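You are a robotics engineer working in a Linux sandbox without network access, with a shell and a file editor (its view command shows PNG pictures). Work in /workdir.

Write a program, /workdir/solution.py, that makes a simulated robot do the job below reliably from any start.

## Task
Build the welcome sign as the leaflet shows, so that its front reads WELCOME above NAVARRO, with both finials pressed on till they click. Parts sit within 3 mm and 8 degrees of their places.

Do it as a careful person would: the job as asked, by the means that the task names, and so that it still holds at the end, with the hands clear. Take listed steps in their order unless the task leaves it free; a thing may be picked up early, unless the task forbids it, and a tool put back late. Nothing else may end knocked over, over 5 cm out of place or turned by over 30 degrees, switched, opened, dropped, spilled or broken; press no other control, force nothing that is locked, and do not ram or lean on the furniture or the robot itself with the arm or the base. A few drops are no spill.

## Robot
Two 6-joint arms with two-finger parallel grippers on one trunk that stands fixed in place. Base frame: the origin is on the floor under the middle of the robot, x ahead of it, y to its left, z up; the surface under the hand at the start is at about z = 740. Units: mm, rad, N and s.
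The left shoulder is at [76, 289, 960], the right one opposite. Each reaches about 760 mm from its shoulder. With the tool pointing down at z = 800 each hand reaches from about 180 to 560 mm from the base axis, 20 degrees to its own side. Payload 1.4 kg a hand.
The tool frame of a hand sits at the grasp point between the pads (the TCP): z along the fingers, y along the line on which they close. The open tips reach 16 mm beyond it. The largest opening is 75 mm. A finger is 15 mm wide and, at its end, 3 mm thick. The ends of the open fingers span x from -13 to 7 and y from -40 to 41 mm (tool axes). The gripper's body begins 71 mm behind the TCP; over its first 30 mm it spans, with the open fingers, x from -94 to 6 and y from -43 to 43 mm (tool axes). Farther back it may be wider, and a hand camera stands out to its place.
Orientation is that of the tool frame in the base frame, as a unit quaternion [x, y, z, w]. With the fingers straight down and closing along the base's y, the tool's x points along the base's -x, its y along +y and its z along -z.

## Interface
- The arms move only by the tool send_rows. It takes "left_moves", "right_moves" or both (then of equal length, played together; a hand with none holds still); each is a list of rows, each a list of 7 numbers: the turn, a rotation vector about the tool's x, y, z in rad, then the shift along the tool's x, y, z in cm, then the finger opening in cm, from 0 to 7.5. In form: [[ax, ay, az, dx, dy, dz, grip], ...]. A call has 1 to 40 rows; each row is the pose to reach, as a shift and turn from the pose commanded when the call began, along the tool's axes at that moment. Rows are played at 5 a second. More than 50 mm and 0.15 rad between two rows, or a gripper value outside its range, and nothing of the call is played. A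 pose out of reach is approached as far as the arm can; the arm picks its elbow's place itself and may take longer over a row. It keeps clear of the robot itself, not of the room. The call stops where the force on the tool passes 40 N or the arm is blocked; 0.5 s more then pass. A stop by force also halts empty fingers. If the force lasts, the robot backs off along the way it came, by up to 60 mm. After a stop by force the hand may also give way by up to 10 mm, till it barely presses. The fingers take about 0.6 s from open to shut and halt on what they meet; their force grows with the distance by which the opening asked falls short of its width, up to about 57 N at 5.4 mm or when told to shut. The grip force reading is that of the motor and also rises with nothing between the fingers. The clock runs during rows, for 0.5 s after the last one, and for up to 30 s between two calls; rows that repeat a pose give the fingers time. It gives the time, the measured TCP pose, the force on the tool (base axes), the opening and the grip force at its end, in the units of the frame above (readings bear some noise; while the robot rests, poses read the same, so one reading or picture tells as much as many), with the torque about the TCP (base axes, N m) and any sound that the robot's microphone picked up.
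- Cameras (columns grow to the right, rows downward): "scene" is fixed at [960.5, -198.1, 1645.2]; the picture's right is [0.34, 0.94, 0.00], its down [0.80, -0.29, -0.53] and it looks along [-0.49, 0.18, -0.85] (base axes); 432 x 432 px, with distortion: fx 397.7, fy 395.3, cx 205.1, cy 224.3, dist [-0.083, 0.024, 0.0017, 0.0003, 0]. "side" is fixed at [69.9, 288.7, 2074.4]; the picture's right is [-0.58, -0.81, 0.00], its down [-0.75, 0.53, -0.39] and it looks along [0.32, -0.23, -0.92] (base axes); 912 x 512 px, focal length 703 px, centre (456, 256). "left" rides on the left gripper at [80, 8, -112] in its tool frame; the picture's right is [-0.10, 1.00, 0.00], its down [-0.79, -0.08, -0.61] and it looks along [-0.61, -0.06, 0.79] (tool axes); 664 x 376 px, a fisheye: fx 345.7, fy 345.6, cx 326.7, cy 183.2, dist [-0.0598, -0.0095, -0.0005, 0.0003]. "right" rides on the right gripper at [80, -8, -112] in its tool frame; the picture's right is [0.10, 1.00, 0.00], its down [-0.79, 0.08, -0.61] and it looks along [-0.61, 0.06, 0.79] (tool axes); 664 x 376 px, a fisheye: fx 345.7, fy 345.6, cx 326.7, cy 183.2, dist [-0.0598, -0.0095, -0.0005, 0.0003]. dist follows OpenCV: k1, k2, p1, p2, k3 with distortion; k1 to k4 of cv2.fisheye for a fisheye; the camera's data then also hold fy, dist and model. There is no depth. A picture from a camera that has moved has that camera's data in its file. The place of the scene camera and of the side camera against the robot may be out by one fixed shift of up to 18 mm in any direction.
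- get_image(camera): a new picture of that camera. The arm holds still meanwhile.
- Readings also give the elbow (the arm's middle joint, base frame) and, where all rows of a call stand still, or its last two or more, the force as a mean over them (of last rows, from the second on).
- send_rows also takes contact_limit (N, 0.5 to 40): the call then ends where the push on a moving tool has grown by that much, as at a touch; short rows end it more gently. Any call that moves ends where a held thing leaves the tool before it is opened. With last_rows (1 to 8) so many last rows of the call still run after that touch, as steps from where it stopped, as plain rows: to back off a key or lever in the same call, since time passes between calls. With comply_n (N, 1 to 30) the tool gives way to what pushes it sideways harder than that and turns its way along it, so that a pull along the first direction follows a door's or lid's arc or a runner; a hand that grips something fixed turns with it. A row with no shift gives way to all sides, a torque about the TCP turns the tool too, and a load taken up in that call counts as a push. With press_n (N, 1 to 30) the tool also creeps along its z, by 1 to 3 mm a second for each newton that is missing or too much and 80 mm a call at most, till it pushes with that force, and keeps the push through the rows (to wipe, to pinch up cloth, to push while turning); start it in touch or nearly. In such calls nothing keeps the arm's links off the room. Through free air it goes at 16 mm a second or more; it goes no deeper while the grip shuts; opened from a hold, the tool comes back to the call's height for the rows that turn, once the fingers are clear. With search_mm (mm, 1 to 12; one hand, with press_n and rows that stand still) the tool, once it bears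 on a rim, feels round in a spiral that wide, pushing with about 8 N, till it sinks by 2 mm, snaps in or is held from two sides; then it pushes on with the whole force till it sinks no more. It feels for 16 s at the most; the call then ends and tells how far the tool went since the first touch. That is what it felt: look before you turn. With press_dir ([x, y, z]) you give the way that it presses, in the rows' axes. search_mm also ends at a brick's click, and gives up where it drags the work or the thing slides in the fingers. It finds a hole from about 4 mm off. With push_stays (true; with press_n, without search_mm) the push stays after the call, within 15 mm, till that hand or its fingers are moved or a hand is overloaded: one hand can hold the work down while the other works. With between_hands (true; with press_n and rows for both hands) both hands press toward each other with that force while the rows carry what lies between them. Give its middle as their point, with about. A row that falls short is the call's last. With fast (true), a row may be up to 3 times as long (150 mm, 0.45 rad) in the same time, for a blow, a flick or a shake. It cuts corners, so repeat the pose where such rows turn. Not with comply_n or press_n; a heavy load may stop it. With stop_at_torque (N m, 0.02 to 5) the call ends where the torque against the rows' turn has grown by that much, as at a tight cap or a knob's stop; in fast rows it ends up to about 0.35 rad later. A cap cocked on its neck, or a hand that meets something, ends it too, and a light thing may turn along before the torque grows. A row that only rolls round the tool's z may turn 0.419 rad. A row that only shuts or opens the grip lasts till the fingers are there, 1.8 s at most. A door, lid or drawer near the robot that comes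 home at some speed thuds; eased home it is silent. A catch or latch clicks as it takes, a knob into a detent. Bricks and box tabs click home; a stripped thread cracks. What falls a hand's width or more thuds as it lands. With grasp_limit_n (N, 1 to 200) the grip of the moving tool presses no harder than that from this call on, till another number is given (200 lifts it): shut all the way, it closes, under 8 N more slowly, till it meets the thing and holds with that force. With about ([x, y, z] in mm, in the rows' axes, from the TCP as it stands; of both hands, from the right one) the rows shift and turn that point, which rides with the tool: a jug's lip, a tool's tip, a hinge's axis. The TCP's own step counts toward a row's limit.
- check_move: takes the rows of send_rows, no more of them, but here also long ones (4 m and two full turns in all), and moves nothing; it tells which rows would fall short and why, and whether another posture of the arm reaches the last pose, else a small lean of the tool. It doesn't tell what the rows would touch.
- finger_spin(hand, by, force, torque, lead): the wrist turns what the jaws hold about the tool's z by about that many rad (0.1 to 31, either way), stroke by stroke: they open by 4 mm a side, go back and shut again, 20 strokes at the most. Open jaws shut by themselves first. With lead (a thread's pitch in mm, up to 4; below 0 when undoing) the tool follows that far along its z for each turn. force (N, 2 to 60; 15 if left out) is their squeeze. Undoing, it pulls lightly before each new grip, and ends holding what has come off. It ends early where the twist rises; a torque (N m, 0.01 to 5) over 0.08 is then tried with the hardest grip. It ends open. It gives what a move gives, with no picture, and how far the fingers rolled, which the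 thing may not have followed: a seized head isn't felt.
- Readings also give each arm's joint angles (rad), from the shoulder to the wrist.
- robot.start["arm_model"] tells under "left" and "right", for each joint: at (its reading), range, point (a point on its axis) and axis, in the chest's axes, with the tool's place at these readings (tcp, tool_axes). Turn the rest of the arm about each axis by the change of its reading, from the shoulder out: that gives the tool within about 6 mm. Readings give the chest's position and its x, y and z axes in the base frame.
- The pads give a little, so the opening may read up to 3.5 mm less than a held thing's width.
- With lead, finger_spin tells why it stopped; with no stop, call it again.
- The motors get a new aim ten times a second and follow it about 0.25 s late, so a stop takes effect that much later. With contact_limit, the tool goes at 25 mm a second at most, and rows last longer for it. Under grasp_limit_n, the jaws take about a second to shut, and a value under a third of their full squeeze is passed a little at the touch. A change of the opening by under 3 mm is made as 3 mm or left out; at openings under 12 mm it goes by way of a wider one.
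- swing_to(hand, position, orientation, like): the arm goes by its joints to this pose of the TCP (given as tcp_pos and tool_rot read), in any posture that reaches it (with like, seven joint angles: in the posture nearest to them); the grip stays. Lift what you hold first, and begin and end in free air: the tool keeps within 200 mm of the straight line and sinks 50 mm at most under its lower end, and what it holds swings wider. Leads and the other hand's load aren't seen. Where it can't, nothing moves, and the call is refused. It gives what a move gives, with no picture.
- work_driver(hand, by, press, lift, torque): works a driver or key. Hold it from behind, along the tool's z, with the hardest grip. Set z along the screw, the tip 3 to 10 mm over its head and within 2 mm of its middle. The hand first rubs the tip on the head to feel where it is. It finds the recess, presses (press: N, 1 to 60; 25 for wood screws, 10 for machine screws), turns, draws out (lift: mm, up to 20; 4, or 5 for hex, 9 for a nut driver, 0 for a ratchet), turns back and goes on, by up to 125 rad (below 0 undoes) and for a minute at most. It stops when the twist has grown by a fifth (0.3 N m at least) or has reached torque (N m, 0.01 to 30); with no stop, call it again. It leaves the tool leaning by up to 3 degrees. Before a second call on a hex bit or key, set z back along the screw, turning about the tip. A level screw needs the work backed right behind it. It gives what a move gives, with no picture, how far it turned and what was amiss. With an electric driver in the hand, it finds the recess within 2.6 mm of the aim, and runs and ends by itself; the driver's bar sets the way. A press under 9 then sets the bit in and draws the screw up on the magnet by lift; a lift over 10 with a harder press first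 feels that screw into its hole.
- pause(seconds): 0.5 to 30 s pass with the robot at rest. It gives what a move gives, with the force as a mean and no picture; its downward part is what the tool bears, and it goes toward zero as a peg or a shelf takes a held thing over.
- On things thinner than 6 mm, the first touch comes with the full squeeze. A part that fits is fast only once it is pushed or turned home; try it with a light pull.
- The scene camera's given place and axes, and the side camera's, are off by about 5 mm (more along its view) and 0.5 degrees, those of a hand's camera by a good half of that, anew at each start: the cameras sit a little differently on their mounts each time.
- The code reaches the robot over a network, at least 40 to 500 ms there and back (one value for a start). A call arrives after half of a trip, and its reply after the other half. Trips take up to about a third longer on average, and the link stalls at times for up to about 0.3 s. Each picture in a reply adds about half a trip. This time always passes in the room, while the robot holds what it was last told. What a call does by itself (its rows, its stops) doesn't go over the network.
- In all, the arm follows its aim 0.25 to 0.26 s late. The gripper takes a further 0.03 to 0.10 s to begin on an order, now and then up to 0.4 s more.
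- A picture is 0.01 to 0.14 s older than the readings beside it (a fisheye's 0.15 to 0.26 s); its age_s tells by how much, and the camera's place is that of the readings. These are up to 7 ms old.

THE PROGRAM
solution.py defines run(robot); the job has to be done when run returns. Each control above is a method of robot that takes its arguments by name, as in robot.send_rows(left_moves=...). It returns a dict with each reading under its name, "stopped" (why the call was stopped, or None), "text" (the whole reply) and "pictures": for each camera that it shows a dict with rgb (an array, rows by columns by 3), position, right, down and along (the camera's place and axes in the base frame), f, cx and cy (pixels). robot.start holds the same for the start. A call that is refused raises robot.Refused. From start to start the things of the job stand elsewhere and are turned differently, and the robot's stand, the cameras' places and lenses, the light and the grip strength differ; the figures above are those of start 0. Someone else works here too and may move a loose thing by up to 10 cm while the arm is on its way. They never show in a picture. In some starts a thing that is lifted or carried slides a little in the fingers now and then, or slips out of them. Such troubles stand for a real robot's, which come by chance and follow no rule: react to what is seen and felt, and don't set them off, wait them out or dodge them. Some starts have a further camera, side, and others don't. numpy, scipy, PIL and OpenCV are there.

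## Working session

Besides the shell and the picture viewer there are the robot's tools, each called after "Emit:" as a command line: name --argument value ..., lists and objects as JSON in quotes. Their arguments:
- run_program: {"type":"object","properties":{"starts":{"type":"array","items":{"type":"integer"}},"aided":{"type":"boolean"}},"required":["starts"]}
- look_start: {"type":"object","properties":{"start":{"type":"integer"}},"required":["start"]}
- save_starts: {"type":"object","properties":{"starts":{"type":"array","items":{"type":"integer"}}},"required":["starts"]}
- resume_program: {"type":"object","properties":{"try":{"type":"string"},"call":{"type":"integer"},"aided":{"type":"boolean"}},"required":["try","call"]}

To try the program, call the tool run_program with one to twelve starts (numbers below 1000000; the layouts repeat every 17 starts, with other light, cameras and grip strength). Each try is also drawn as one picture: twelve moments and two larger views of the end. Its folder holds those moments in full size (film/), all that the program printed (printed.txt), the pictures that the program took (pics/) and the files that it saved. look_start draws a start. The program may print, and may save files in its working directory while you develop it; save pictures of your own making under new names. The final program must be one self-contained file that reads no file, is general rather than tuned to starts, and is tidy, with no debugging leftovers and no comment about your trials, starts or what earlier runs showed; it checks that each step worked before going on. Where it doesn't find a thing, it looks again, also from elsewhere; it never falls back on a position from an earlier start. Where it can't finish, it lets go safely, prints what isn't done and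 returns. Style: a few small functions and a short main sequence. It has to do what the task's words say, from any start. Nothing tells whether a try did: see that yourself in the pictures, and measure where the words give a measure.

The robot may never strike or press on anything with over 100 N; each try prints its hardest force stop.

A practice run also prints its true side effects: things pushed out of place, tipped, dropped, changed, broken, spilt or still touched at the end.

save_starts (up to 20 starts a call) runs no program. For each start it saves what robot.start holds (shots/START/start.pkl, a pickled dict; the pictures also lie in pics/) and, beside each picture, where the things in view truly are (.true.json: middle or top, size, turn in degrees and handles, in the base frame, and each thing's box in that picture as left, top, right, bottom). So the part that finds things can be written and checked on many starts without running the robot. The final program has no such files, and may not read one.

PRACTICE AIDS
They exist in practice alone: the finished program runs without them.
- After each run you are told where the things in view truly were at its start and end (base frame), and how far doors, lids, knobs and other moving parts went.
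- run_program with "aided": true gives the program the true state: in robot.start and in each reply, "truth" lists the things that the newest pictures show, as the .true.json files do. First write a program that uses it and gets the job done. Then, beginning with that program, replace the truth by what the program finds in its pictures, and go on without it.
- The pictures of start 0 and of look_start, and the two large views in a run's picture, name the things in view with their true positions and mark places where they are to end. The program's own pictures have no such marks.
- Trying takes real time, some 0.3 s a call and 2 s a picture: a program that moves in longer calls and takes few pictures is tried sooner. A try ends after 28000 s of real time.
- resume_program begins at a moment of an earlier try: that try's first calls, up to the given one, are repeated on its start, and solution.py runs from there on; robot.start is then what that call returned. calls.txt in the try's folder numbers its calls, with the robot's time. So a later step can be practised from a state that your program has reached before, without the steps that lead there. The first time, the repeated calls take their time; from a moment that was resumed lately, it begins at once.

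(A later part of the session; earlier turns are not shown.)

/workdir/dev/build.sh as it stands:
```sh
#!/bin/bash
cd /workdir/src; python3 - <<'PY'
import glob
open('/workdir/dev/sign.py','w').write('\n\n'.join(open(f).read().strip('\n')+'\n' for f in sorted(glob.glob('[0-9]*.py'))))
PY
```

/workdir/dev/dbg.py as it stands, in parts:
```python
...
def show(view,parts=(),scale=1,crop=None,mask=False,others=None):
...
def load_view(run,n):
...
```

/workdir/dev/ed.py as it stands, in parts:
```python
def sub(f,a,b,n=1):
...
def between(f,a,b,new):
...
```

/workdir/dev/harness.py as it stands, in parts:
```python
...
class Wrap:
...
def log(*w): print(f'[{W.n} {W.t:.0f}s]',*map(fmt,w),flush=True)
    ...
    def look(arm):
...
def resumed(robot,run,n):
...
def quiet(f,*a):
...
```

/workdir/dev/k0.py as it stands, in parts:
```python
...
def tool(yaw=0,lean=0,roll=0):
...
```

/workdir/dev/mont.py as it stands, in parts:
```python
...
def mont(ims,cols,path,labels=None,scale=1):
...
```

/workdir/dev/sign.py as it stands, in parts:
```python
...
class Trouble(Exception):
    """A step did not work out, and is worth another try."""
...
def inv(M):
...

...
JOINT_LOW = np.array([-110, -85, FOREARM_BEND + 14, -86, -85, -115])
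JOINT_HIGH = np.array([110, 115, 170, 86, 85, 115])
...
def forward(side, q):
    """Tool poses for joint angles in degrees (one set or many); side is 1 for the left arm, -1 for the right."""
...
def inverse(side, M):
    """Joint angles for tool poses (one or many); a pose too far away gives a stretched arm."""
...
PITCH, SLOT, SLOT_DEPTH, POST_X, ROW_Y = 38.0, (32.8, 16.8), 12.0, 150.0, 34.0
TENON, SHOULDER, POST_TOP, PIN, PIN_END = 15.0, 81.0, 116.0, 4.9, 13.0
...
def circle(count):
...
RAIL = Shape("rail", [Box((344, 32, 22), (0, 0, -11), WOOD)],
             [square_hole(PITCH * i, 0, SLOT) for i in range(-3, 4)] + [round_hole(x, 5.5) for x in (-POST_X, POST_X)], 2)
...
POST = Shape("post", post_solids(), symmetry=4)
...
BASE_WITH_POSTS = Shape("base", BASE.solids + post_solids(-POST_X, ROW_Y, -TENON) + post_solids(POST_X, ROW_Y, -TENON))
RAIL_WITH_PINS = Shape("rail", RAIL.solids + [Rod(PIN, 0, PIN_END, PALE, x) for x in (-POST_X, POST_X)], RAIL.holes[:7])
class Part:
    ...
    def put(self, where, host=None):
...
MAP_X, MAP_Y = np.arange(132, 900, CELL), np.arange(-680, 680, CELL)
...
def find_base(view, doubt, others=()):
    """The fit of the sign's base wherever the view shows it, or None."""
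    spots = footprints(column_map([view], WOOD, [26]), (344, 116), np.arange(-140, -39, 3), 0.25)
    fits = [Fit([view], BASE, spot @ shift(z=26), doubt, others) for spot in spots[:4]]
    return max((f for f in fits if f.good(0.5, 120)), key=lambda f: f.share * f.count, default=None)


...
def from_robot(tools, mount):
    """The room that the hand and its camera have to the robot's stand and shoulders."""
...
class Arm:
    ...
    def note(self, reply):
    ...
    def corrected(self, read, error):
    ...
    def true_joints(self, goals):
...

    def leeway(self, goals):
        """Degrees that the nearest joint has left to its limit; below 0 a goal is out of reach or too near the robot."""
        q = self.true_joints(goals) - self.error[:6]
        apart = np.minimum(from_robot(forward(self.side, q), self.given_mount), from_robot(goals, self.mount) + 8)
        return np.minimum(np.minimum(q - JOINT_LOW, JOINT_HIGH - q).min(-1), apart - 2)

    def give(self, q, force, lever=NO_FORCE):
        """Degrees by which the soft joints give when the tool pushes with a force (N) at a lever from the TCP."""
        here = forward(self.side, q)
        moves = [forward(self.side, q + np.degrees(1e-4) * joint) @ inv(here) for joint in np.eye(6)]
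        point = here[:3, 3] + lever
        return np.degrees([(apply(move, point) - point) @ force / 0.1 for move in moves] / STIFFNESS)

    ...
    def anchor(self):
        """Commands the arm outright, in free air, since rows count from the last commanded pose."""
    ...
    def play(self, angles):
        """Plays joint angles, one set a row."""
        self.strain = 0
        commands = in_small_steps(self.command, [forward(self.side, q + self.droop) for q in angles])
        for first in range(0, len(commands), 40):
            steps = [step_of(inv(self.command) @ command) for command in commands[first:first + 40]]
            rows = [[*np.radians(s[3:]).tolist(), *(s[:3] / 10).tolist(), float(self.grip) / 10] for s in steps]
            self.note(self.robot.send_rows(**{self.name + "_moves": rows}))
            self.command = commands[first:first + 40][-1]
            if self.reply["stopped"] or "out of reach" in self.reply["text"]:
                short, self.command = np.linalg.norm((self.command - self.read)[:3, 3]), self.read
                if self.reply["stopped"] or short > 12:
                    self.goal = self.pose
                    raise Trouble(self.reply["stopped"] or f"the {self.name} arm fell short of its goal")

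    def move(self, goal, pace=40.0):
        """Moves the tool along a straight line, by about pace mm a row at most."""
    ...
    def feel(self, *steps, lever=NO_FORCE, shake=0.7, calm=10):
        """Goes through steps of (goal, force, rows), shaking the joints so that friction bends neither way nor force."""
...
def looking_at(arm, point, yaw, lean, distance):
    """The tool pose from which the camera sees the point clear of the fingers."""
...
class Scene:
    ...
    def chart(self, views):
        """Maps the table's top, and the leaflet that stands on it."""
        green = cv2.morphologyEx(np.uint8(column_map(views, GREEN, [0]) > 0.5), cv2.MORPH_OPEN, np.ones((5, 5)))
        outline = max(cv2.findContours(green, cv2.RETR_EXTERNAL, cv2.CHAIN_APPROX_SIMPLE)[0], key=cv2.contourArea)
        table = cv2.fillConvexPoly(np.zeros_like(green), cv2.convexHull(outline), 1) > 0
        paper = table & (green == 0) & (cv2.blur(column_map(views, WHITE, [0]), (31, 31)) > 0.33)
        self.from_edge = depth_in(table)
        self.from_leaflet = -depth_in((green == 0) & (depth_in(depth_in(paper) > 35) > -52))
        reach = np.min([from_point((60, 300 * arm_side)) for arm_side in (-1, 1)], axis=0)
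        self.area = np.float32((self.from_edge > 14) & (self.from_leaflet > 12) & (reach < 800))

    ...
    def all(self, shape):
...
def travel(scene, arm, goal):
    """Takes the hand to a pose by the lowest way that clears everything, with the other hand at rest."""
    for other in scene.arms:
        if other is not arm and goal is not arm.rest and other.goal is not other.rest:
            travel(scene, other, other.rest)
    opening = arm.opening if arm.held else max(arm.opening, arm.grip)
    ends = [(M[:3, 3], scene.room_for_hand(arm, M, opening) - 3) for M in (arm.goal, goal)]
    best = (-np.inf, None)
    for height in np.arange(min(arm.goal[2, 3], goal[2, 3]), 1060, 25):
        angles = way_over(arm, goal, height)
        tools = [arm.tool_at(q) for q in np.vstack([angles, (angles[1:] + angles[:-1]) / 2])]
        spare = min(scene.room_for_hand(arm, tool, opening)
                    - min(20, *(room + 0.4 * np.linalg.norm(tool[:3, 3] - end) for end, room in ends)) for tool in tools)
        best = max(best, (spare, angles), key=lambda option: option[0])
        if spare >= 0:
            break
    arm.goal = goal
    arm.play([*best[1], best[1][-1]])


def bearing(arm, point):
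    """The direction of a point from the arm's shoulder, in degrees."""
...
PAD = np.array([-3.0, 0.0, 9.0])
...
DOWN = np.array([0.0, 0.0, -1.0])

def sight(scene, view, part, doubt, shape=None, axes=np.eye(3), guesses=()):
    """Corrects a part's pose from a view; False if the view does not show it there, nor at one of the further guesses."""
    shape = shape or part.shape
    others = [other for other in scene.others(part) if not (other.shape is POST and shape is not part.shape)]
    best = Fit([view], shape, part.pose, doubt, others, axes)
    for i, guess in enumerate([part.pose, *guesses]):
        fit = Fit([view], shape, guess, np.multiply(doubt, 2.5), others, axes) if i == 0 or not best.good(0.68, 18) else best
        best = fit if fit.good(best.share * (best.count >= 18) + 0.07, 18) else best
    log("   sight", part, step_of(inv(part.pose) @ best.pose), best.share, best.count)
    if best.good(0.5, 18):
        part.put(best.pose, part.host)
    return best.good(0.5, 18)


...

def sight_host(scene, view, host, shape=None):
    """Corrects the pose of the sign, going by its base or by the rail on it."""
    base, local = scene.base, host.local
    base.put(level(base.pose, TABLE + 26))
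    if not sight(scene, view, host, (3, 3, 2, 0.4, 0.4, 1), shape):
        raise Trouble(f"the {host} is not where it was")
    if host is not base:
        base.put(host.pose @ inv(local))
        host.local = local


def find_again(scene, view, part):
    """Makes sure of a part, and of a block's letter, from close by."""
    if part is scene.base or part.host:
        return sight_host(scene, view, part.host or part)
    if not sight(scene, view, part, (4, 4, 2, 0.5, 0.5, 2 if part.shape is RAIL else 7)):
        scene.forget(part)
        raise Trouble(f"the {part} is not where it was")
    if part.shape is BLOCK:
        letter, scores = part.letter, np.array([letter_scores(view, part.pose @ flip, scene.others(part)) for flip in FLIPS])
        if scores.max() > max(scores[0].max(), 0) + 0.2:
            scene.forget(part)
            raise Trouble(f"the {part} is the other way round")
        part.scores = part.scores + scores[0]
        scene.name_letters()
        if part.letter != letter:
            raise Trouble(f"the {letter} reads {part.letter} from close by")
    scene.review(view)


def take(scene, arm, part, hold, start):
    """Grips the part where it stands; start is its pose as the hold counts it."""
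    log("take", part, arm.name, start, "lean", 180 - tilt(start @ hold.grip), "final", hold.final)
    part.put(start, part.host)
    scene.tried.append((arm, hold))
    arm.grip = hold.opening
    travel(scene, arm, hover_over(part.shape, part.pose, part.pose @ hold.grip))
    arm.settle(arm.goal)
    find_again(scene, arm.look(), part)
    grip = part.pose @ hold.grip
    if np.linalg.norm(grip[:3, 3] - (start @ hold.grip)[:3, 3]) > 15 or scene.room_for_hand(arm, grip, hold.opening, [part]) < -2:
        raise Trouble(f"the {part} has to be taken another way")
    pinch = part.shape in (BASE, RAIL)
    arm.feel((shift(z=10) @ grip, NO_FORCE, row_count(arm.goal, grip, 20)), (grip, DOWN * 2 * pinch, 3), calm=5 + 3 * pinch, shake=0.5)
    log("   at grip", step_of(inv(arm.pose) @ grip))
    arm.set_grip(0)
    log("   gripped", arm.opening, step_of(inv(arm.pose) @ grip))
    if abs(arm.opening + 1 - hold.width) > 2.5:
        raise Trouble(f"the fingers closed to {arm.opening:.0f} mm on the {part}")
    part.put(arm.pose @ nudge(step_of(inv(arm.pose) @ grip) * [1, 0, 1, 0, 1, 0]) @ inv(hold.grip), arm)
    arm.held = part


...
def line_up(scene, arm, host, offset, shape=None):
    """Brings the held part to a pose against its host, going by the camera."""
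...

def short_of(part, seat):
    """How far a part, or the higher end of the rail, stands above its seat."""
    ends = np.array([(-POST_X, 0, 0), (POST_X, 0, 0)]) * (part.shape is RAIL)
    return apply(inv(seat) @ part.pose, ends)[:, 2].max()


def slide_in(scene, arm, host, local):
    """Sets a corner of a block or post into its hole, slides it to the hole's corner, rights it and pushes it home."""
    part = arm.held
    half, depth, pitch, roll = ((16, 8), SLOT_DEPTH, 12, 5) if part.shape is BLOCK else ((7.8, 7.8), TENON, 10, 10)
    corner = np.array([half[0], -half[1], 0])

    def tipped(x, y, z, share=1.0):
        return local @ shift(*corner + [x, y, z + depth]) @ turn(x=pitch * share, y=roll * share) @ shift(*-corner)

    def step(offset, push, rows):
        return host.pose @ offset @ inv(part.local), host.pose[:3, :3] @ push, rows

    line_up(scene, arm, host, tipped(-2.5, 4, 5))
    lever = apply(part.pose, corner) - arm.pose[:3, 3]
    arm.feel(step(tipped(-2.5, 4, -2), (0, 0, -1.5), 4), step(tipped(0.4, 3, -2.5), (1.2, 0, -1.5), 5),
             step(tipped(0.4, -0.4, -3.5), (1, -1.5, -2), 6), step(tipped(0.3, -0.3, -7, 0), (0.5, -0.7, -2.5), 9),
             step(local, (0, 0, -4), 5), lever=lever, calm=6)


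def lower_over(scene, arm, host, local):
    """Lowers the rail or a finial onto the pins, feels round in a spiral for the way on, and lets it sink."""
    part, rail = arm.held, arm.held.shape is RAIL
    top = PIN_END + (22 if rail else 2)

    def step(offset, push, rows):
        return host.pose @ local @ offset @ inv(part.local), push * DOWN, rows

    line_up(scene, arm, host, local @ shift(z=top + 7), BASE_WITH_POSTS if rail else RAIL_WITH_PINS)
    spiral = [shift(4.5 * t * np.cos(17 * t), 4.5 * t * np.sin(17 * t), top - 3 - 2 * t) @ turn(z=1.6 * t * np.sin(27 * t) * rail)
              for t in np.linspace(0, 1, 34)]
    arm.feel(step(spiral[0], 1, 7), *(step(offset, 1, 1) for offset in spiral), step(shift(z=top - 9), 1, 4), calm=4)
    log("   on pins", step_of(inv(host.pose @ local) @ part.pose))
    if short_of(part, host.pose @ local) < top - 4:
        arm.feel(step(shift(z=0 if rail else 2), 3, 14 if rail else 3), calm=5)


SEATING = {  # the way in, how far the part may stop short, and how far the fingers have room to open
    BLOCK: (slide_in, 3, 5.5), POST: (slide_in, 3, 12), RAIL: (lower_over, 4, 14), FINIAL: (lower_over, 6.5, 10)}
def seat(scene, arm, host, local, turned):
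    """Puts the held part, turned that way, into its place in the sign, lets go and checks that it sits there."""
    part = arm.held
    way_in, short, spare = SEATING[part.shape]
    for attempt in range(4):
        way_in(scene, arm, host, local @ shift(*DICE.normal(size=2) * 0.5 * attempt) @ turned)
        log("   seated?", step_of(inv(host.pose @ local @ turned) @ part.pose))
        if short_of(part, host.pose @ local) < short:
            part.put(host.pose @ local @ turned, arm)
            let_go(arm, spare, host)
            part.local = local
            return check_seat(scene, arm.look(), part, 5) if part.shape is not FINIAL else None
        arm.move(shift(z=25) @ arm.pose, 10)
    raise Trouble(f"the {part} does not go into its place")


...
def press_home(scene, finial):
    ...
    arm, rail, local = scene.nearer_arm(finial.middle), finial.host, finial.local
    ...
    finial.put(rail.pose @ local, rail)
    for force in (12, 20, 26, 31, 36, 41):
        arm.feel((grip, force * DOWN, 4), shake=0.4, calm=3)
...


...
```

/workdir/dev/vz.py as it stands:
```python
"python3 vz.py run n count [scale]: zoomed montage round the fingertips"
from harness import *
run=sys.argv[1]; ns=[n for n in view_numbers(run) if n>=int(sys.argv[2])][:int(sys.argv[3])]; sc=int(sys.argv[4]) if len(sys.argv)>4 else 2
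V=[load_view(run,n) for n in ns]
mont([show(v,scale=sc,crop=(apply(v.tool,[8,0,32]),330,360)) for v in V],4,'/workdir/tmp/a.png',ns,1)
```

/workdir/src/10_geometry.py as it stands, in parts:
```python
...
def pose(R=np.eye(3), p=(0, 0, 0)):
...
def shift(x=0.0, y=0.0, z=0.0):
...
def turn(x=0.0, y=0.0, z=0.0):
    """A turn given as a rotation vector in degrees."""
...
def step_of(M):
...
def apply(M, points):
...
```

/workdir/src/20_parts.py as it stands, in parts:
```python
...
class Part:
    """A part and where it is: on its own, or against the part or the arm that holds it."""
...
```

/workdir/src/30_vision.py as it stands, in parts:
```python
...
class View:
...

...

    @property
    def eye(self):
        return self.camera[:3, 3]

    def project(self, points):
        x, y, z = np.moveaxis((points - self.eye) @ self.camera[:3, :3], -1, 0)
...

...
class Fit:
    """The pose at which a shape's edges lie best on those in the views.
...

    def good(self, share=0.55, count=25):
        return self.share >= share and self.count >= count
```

View /workdir/tmp/a.png

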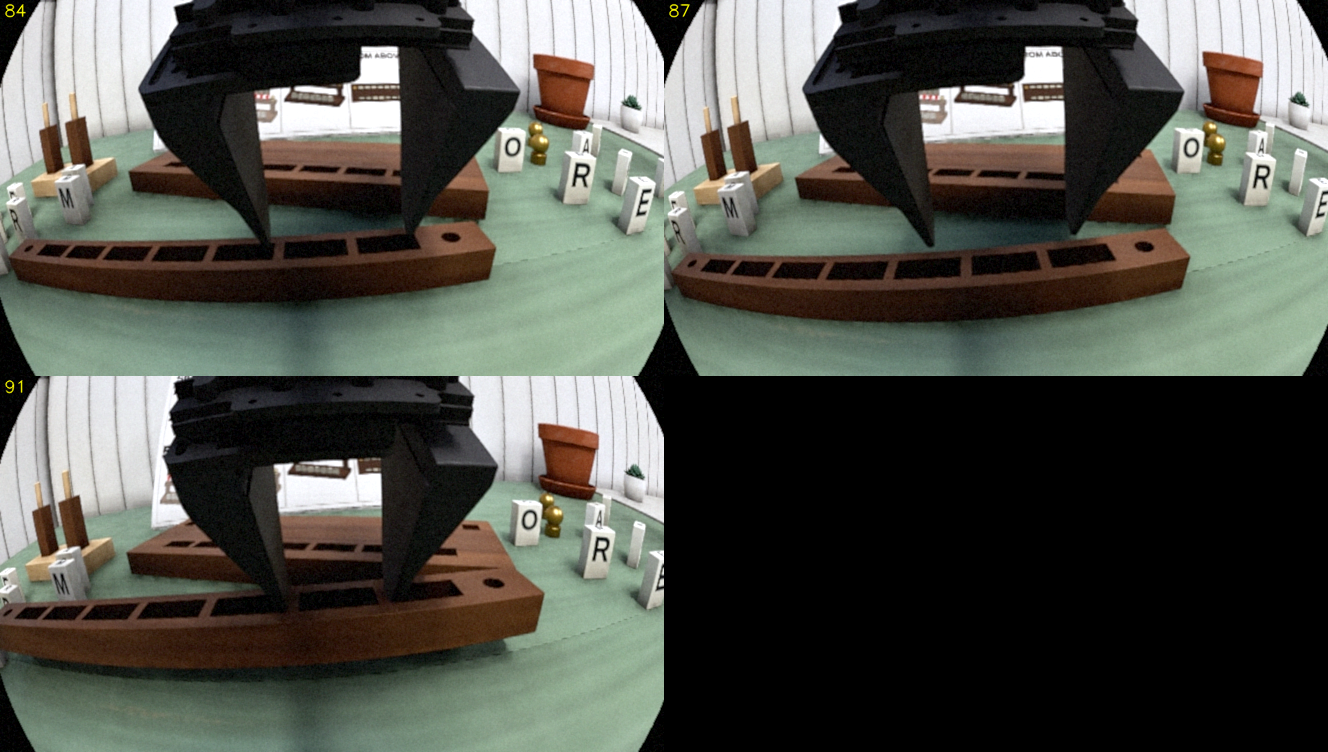

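```bash
cd /workdir; ls runs/025_start3 | grep s03; grep -n "" runs/025_start3/calls.txt | sed -n 361,364p | cut -c1-100; cat > solution.py <<'EOF'
import sys; sys.path.insert(0,'/workdir/dev')
from harness import *
def run(robot):
    k=os.getcwd().split('start')[-1]
    w,scene=resumed(robot,'025_start'+k,{'7':386,'3':349}[k])
    def job():
        for a in scene.arms: a.note(robot.start); a.command=a.read; a.goal=a.pose
        a,b=sorted(scene.arms,key=lambda a:a.opening)
        a.look(); b.anchor()
        p=a.pose[:3,3]
        for sw in (0,25):
            g=next(g for g in (looking_at(b,p-[0,0,10],bearing(b,p)+sw*b.side,l,260) for l in (40,35,30,25,20)) if b.leeway(g)>3)
            b.move(shift(z=60)@g); b.move(g); b.look(); log(b.name,g,a.pose)
    quiet(job)
EOF
```

```text
s0314.pkl
s0336.pkl
s0349.pkl
s0372.pkl
s0387.pkl
361:361 797.2 s get_image
362:362 800.6 s send_rows
363:363 800.8 s get_image
364:364 805.0 s send_rows
```

Emit:
resume_program --try "025_start7" --call 395

```text
start 7: the program ran to its end; ended at 963 s after 3 calls; force stops 1, the hardest at 40 N; side effects: sign finial1 is still touched; picture: runs/027_start7/film.png
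truly, at the start (base frame, mm): sign base middle [555.0, 49.0, 753.0], turned -107.0 degrees; sign post middle [593.0, 404.0, 808.0], turned -94.0 degrees; sign post middle [589.0, 334.0, 808.0], turned -94.0 degrees; letter rail middle [382.0, 17.0, 751.0], turned -88.0 degrees; letter block middle [480.0, -305.0, 763.0], turned -60.0 degrees; letter block middle [486.0, 386.0, 763.0], turned -100.0 degrees; letter block middle [454.0, -386.0, 763.0], turned -94.0 degrees; letter block middle [381.0, 317.0, 763.0], turned -67.0 degrees; letter block middle [558.0, -180.0, 763.0], turned -92.0 degrees; letter block middle [483.0, 267.0, 763.0], turned -97.0 degrees; letter block middle [402.0, -239.0, 763.0], turned -92.0 degrees; letter block middle [482.0, 476.0, 763.0], turned -93.0 degrees; letter block middle [562.0, -304.0, 763.0], turned -76.0 degrees; letter block middle [435.0, 385.0, 763.0], turned -122.0 degrees; letter block middle [520.0, 291.0, 763.0], turned -94.0 degrees; letter block middle [468.0, -209.0, 763.0], turned -102.0 degrees
truly, at the end (base frame, mm): sign base middle [441.0, 16.0, 753.0], turned -89.0 degrees; sign post middle [473.0, 166.0, 808.0], turned -89.0 degrees; sign post middle [476.0, -134.0, 808.0], turned -179.0 degrees; letter rail middle [474.0, 113.0, 777.0], turned -49.0 degrees; letter block middle [480.0, -305.0, 763.0], turned -60.0 degrees; letter block middle [486.0, 386.0, 763.0], turned -100.0 degrees; letter block middle [454.0, -386.0, 763.0], turned -94.0 degrees; letter block middle [381.0, 317.0, 763.0], turned -67.0 degrees; letter block middle [408.0, -99.0, 777.0], turned -90.0 degrees; letter block middle [483.0, 267.0, 763.0], turned -97.0 degrees; letter block middle [402.0, -239.0, 763.0], turned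 -92.0 degrees; letter block middle [405.0, 130.0, 777.0], turned -91.0 degrees; letter block middle [407.0, 16.0, 777.0], turned -91.0 degrees; letter block middle [407.0, 54.0, 777.0], turned -90.0 degrees; letter block middle [406.0, 92.0, 777.0], turned -91.0 degrees; letter block middle [408.0, -60.0, 777.0], turned -90.0 degrees
    raise Trouble(self.reply["stopped"] or f"the {self.name} arm fell short of its goal")
sign.Trouble: the right arm fell short of its goal
```

```bash
cd /workdir/dev; cat ../runs/027_start7/log.txt | head -5 | cut -c1-200; python3 vz.py 027_start7 380 1 4
```

```text
[389] send_rows stopped=None {'right hand out of reach, approached as far as the arm can': 'row 7 (row 7: the arm would meet the other arm; short by 24.0 mm and 0.07 rad)'}
Traceback (most recent call last):
  File "/workdir/dev/harness.py", line 61, in quiet
    try: f(*a)
         ~^^^^
```

View /workdir/tmp/a.png

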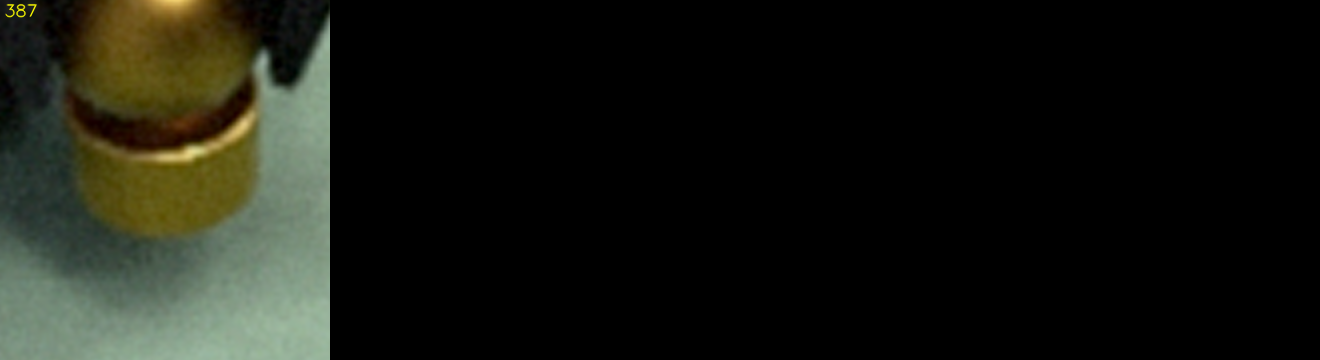

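```bash
cd /workdir/dev; cat > t20.py <<'EOF'
from harness import *
v=load_view('027_start7',387)
h=[h for h in HOLDS[FINIAL] if h.final][2]
nom=v.tool@inv(h.grip)
ims=[]
for g in (nom, v.tool@shift(2.3,0,2.3)@inv(h.grip), v.tool@shift(*PAD)@turn(y=-28)@shift(*-PAD)@inv(h.grip),v.tool@shift(*PAD)@turn(y=28)@shift(*-PAD)@inv(h.grip)):
    for t in (1,2.5):
        f=Fit([v],FINIAL,g,np.multiply((2,.5,2,.6,2.5,.6),t),(),v.tool[:3,:3]); print(step_of(inv(nom)@f.pose),f.share,f.count)
    ims.append(show(v,[Part(FINIAL,f.pose)],4,(apply(v.tool,[2,0,14]),330,420),True))
mont(ims,4,'/workdir/tmp/a.png')
EOF
python3 t20.py
```

```text
[ 0.37 -1.94 -1.   -0.72 -0.13 -0.  ] 0.75 32
[ 0.56 -2.21 -0.64 -0.05 -0.44  0.  ] 0.8064516129032258 31
[ 0.4  -1.77 -1.16 -0.7  -0.12 -0.  ] 0.78125 32
[ 0.58 -2.2  -0.71 -0.31 -0.44 -0.  ] 0.8064516129032258 31
[-0.05 10.56  1.64 28.39 -0.08 -0.02] 0.625 24
[ 1.33  9.3   3.64 31.6  -1.38 -0.4 ] 0.6551724137931034 29
[ -0.15 -11.48   1.2  -27.6    0.08  -0.02] 0.525 40
[  0.48  -7.82  -1.26 -28.98   0.13  -0.05] 0.6 40
```

View /workdir/tmp/a.png

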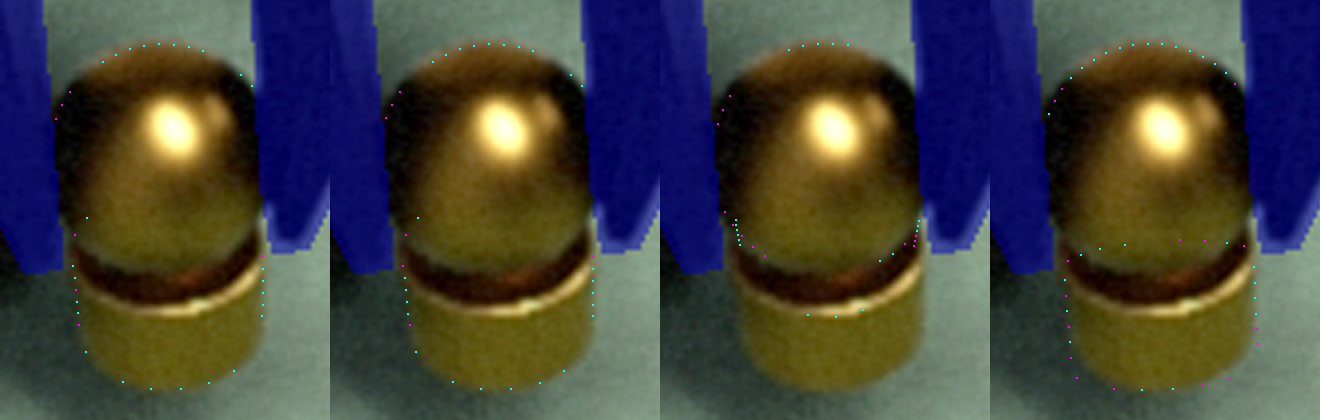

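```bash
cd /workdir/dev; python3 - <<'EOF'
from ed import *
between('70_moves.py','def sight(','def sight_host','''def sight(scene, view, part, doubt, shape=None, axes=np.eye(3), guesses=(), sure=0.78):
    """Corrects a part's pose from a view; False if the view does not show it there.

    Unless the fit is sure, the further guesses are tried too, and one that is clearly better is taken.
    """
    shape = shape or part.shape
    others = [other for other in scene.others(part) if not (other.shape is POST and shape is not part.shape)]
    near, far = (Fit([view], shape, part.pose, np.multiply(doubt, times), others, axes) for times in (1, 2.5))
    best = far if far.share > near.share + 0.07 else near
    if not best.good(sure, 18):
        fits = (Fit([view], shape, guess, np.multiply(doubt, 2), others, axes) for guess in guesses)
        better = [fit for fit in fits if fit.good(max(best.share + 0.1, 0.68), 18) and fit.met > 1.1 * best.met]
        best = max(better, key=lambda fit: fit.met, default=best)
    log("   sight", part, step_of(inv(part.pose) @ best.pose), best.share, best.count)
    if best.good(0.5, 18):
        part.put(best.pose, part.host)
    return best.good(0.5, 18)


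def slots_off(part):
    """The poses of a part with slots that differ from the known one by whole slots, and so look much like it."""
    return [part.pose @ shift(PITCH * i) for i in (-3, -2, -1, 1, 2, 3) if part.shape.holes]


def sight_held(scene, arm, view):
    """Corrects the held part's pose in the hand, where it may have slid or turned."""
    slides = [view.tool @ shift(*PAD) @ turn(y=angle) @ shift(*[0, 0, slide] - PAD) @ arm.held.local
              for angle in (0, 12, -12, 24, -24, 36, -36) for slide in (0, 8)]
    if not sight(scene, view, arm.held, (2, 0.5, 2, 0.6, 2.5, 0.6), None, view.tool[:3, :3], slides[1:], 0.64):
        raise Trouble(f"the {arm.held} is not seen in the hand")


''')
sub('70_moves.py','(3, 3, 2, 0.4, 0.4, 1), shape):','(3, 3, 2, 0.4, 0.4, 1), shape, guesses=slots_off(host)):')
sub('70_moves.py','''    if not sight(scene, view, part, (4, 4, 2, 0.5, 0.5, 2 if part.shape is RAIL else 7)):
''','''    before, doubt = part.middle, (4, 4, 2, 0.5, 0.5, 2 if part.shape is RAIL else 7)
    if not sight(scene, view, part, doubt, guesses=slots_off(part), sure=0.85) or np.linalg.norm(part.middle - before) > 14:
''')
sub('70_moves.py','''    if np.linalg.norm(grip[:3, 3] - (start @ hold.grip)[:3, 3]) > 15 or scene''','''    if np.linalg.norm(grip[:3, 3] - (start @ hold.grip)[:3, 3]) > 16 or scene''')
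sub('30_vision.py','''    def good(self''','''    @property
    def met(self):
        return self.share * self.count

    def good(self''')
sub('35_find.py','key=lambda f: f.share * f.count','key=lambda f: f.met')
between('70_moves.py','def short_of','def slide_in','''def short_of(part, seat):
    """How far a part stands above its seat; of the rail, each of the two ends."""
    ends = np.array([(-POST_X, 0, 0), (POST_X, 0, 0)]) * (part.shape is RAIL)
    return apply(inv(seat) @ part.pose, ends)[:, 2]


''')
between('70_moves.py','def lower_over','SEATING =','''PECKS = np.vstack([np.zeros((1, 2)), 1.9 * circle(6)[1][[0, 3, 1, 4, 2, 5], :2], 3.6 * circle(9)[1][:, :2]])


def lower_over(scene, arm, host, local):
    """Sets the rail or a finial onto the pins. An end that rests on its pin is lifted and tried a little aside."""
    part, rail = arm.held, arm.held.shape is RAIL
    top, ends, resting_ends = PIN_END + (22 if rail else 2), np.zeros((2, 2)), np.ones(2, bool)

    def step(offset, push, rows):
        return host.pose @ local @ offset @ inv(part.local), push * DOWN, rows

    line_up(scene, arm, host, local @ shift(z=top + 7), BASE_WITH_POSTS if rail else RAIL_WITH_PINS)
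    for x, y in PECKS:
        ends[:, 0], ends[resting_ends, 1] = x if resting_ends.all() else ends[0, 0], y
        aside = shift(*ends.mean(0)) @ turn(z=np.degrees((ends[1, 1] - ends[0, 1]) / (2 * POST_X)))
        arm.feel(step(shift(z=top + 5) @ aside, 0, 4), step(shift(z=top - 9) @ aside, 0.5, 9), calm=3)
        resting_ends = short_of(part, host.pose @ local) > top - 4
        log("   peck", ends.ravel(), short_of(part, host.pose @ local))
        if not resting_ends.any():
            return arm.feel(step(shift(z=0 if rail else 2), 3, 14 if rail else 3), calm=5)


''')
sub('70_moves.py','if short_of(part, host.pose @ local) < short:','if short_of(part, host.pose @ local).mean() < short:')
sub('70_moves.py','(12, 20, 26, 31, 36, 41)','(12, 20, 26, 31, 35, 39)')
sub('50_scene.py','(reach < 800))','(reach < 800) & (np.abs(MAP_Y) < 620)[:, None])')
# the robot's body
sub('50_scene.py','''        best = max(best, (spare, angles)''','''        spare = min(spare, 3 * (arm.from_robot(angles).min() - min(arm.from_robot(angles[[0, -1]]).min() - 1, 8)))
        best = max(best, (spare, angles)''')
between('40_arm.py','    def leeway','    def give','''    def from_robot(self, q):
        """The room to the robot's body at these joint readings, both as it is read and as it truly is."""
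        true = shift(*self.error[8:11]) @ forward(self.side, q + self.error[:6])
        return np.minimum(from_robot(forward(self.side, q), self.given_mount), from_robot(true, self.mount) + 5)

    def leeway(self, goals):
        """Degrees that the nearest joint has left to its limit; below 0 a goal is out of reach or too near the robot."""
        q = self.true_joints(goals) - self.error[:6]
        return np.minimum(np.minimum(q - JOINT_LOW, JOINT_HIGH - q).min(-1), self.from_robot(q) - 2)

''')
sub('40_arm.py','''        self.strain = 0
        commands =''','''        if self.from_robot(np.array(angles)).min() < min(self.from_robot(inverse(self.side, self.read)) - 6, -8):
            self.goal = self.corrected(self.command, self.error)
            raise Trouble(f"the {self.name} hand would come too near the robot")
        self.strain = 0
        commands =''')
EOF
bash build.sh; python3 t17.py 2>&1 | tail -5; grep -n "def from_robot" -A6 sign.py | head -30
```

```text
    mont(ims,2,'/workdir/tmp/a.png',scale=.7)
    ~~~~^^^^^^^^^^^^^^^^^^^^^^^^^^^^^^^^^^^^^
  File "/workdir/dev/mont.py", line 3, in mont
    h=max(i.shape[0] for i in ims); w=max(i.shape[1] for i in ims)
ValueError: max() iterable argument is empty
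759:def from_robot(tools, mount):
760-    """The room that the hand and its camera have to the robot's stand and shoulders."""
761-    x, y, z = np.moveaxis((tools @ mount)[..., :3, 3], -1, 0)
762-    from_stand = np.hypot(np.maximum(x - 160, 0), np.maximum(z - 843, 0)) - 30
763-    return np.min([from_stand, np.hypot(x - 60, np.abs(y) - 300) - 110, tools[..., 0, 3] - 192], axis=0)
764-
765-
--
817:    def from_robot(self, q):
818-        """The room to the robot's body at these joint readings, both as it is read and as it truly is."""
819-        true = shift(*self.error[8:11]) @ forward(self.side, q + self.error[:6])
820-        return np.minimum(from_robot(forward(self.side, q), self.given_mount), from_robot(true, self.mount) + 5)
821-
822-    def leeway(self, goals):
823-        """Degrees that the nearest joint has left to its limit; below 0 a goal is out of reach or too near the robot."""
```

```bash
cd /workdir && ls && wc -l src/*.py dev/*.py && cat dev/build.sh && cat dev/full.py
```

```text
dev
pics
runs
shots
solution.py
src
start0
tmp
   150 src/10_geometry.py
   192 src/20_parts.py
   219 src/30_vision.py
    39 src/33_read.py
   136 src/35_find.py
   160 src/40_arm.py
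    97 src/45_calibrate.py
   211 src/50_scene.py
   191 src/60_plan.py
   265 src/70_moves.py
   137 src/80_main.py
    40 dev/c0.py
    41 dev/dbg.py
    25 dev/e0.py
     4 dev/ed.py
     4 dev/full.py
    62 dev/g1.py
    25 dev/g2.py
    48 dev/g3.py
    65 dev/harness.py
    58 dev/k0.py
    11 dev/mont.py
  1815 dev/sign.py
    13 dev/t1.py
     7 dev/t10.py
    14 dev/t11.py
    11 dev/t12.py
    17 dev/t13.py
    22 dev/t14.py
    16 dev/t15.py
    20 dev/t16.py
    29 dev/t17.py
     6 dev/t18.py
    13 dev/t19.py
    18 dev/t2.py
    10 dev/t20.py
    35 dev/t21.py
    17 dev/t22.py
     9 dev/t23.py
    21 dev/t24.py
    10 dev/t25.py
     9 dev/t26.py
    14 dev/t27.py
    14 dev/t3.py
    19 dev/t4.py
    39 dev/t5.py
     4 dev/t6.py
    15 dev/t7.py
    11 dev/t8.py
    18 dev/t9.py
     7 dev/v.py
     5 dev/vz.py
  4438 total
#!/bin/bash
cd /workdir/src; python3 - <<'PY'
import glob
open('/workdir/dev/sign.py','w').write('\n\n'.join(open(f).read().strip('\n')+'\n' for f in sorted(glob.glob('[0-9]*.py'))))
PY
import sys; sys.path.insert(0,'/workdir/dev')
from harness import *
def run(robot):
    w=setup(robot); checkpoints(); quiet(sign.run,w)
```

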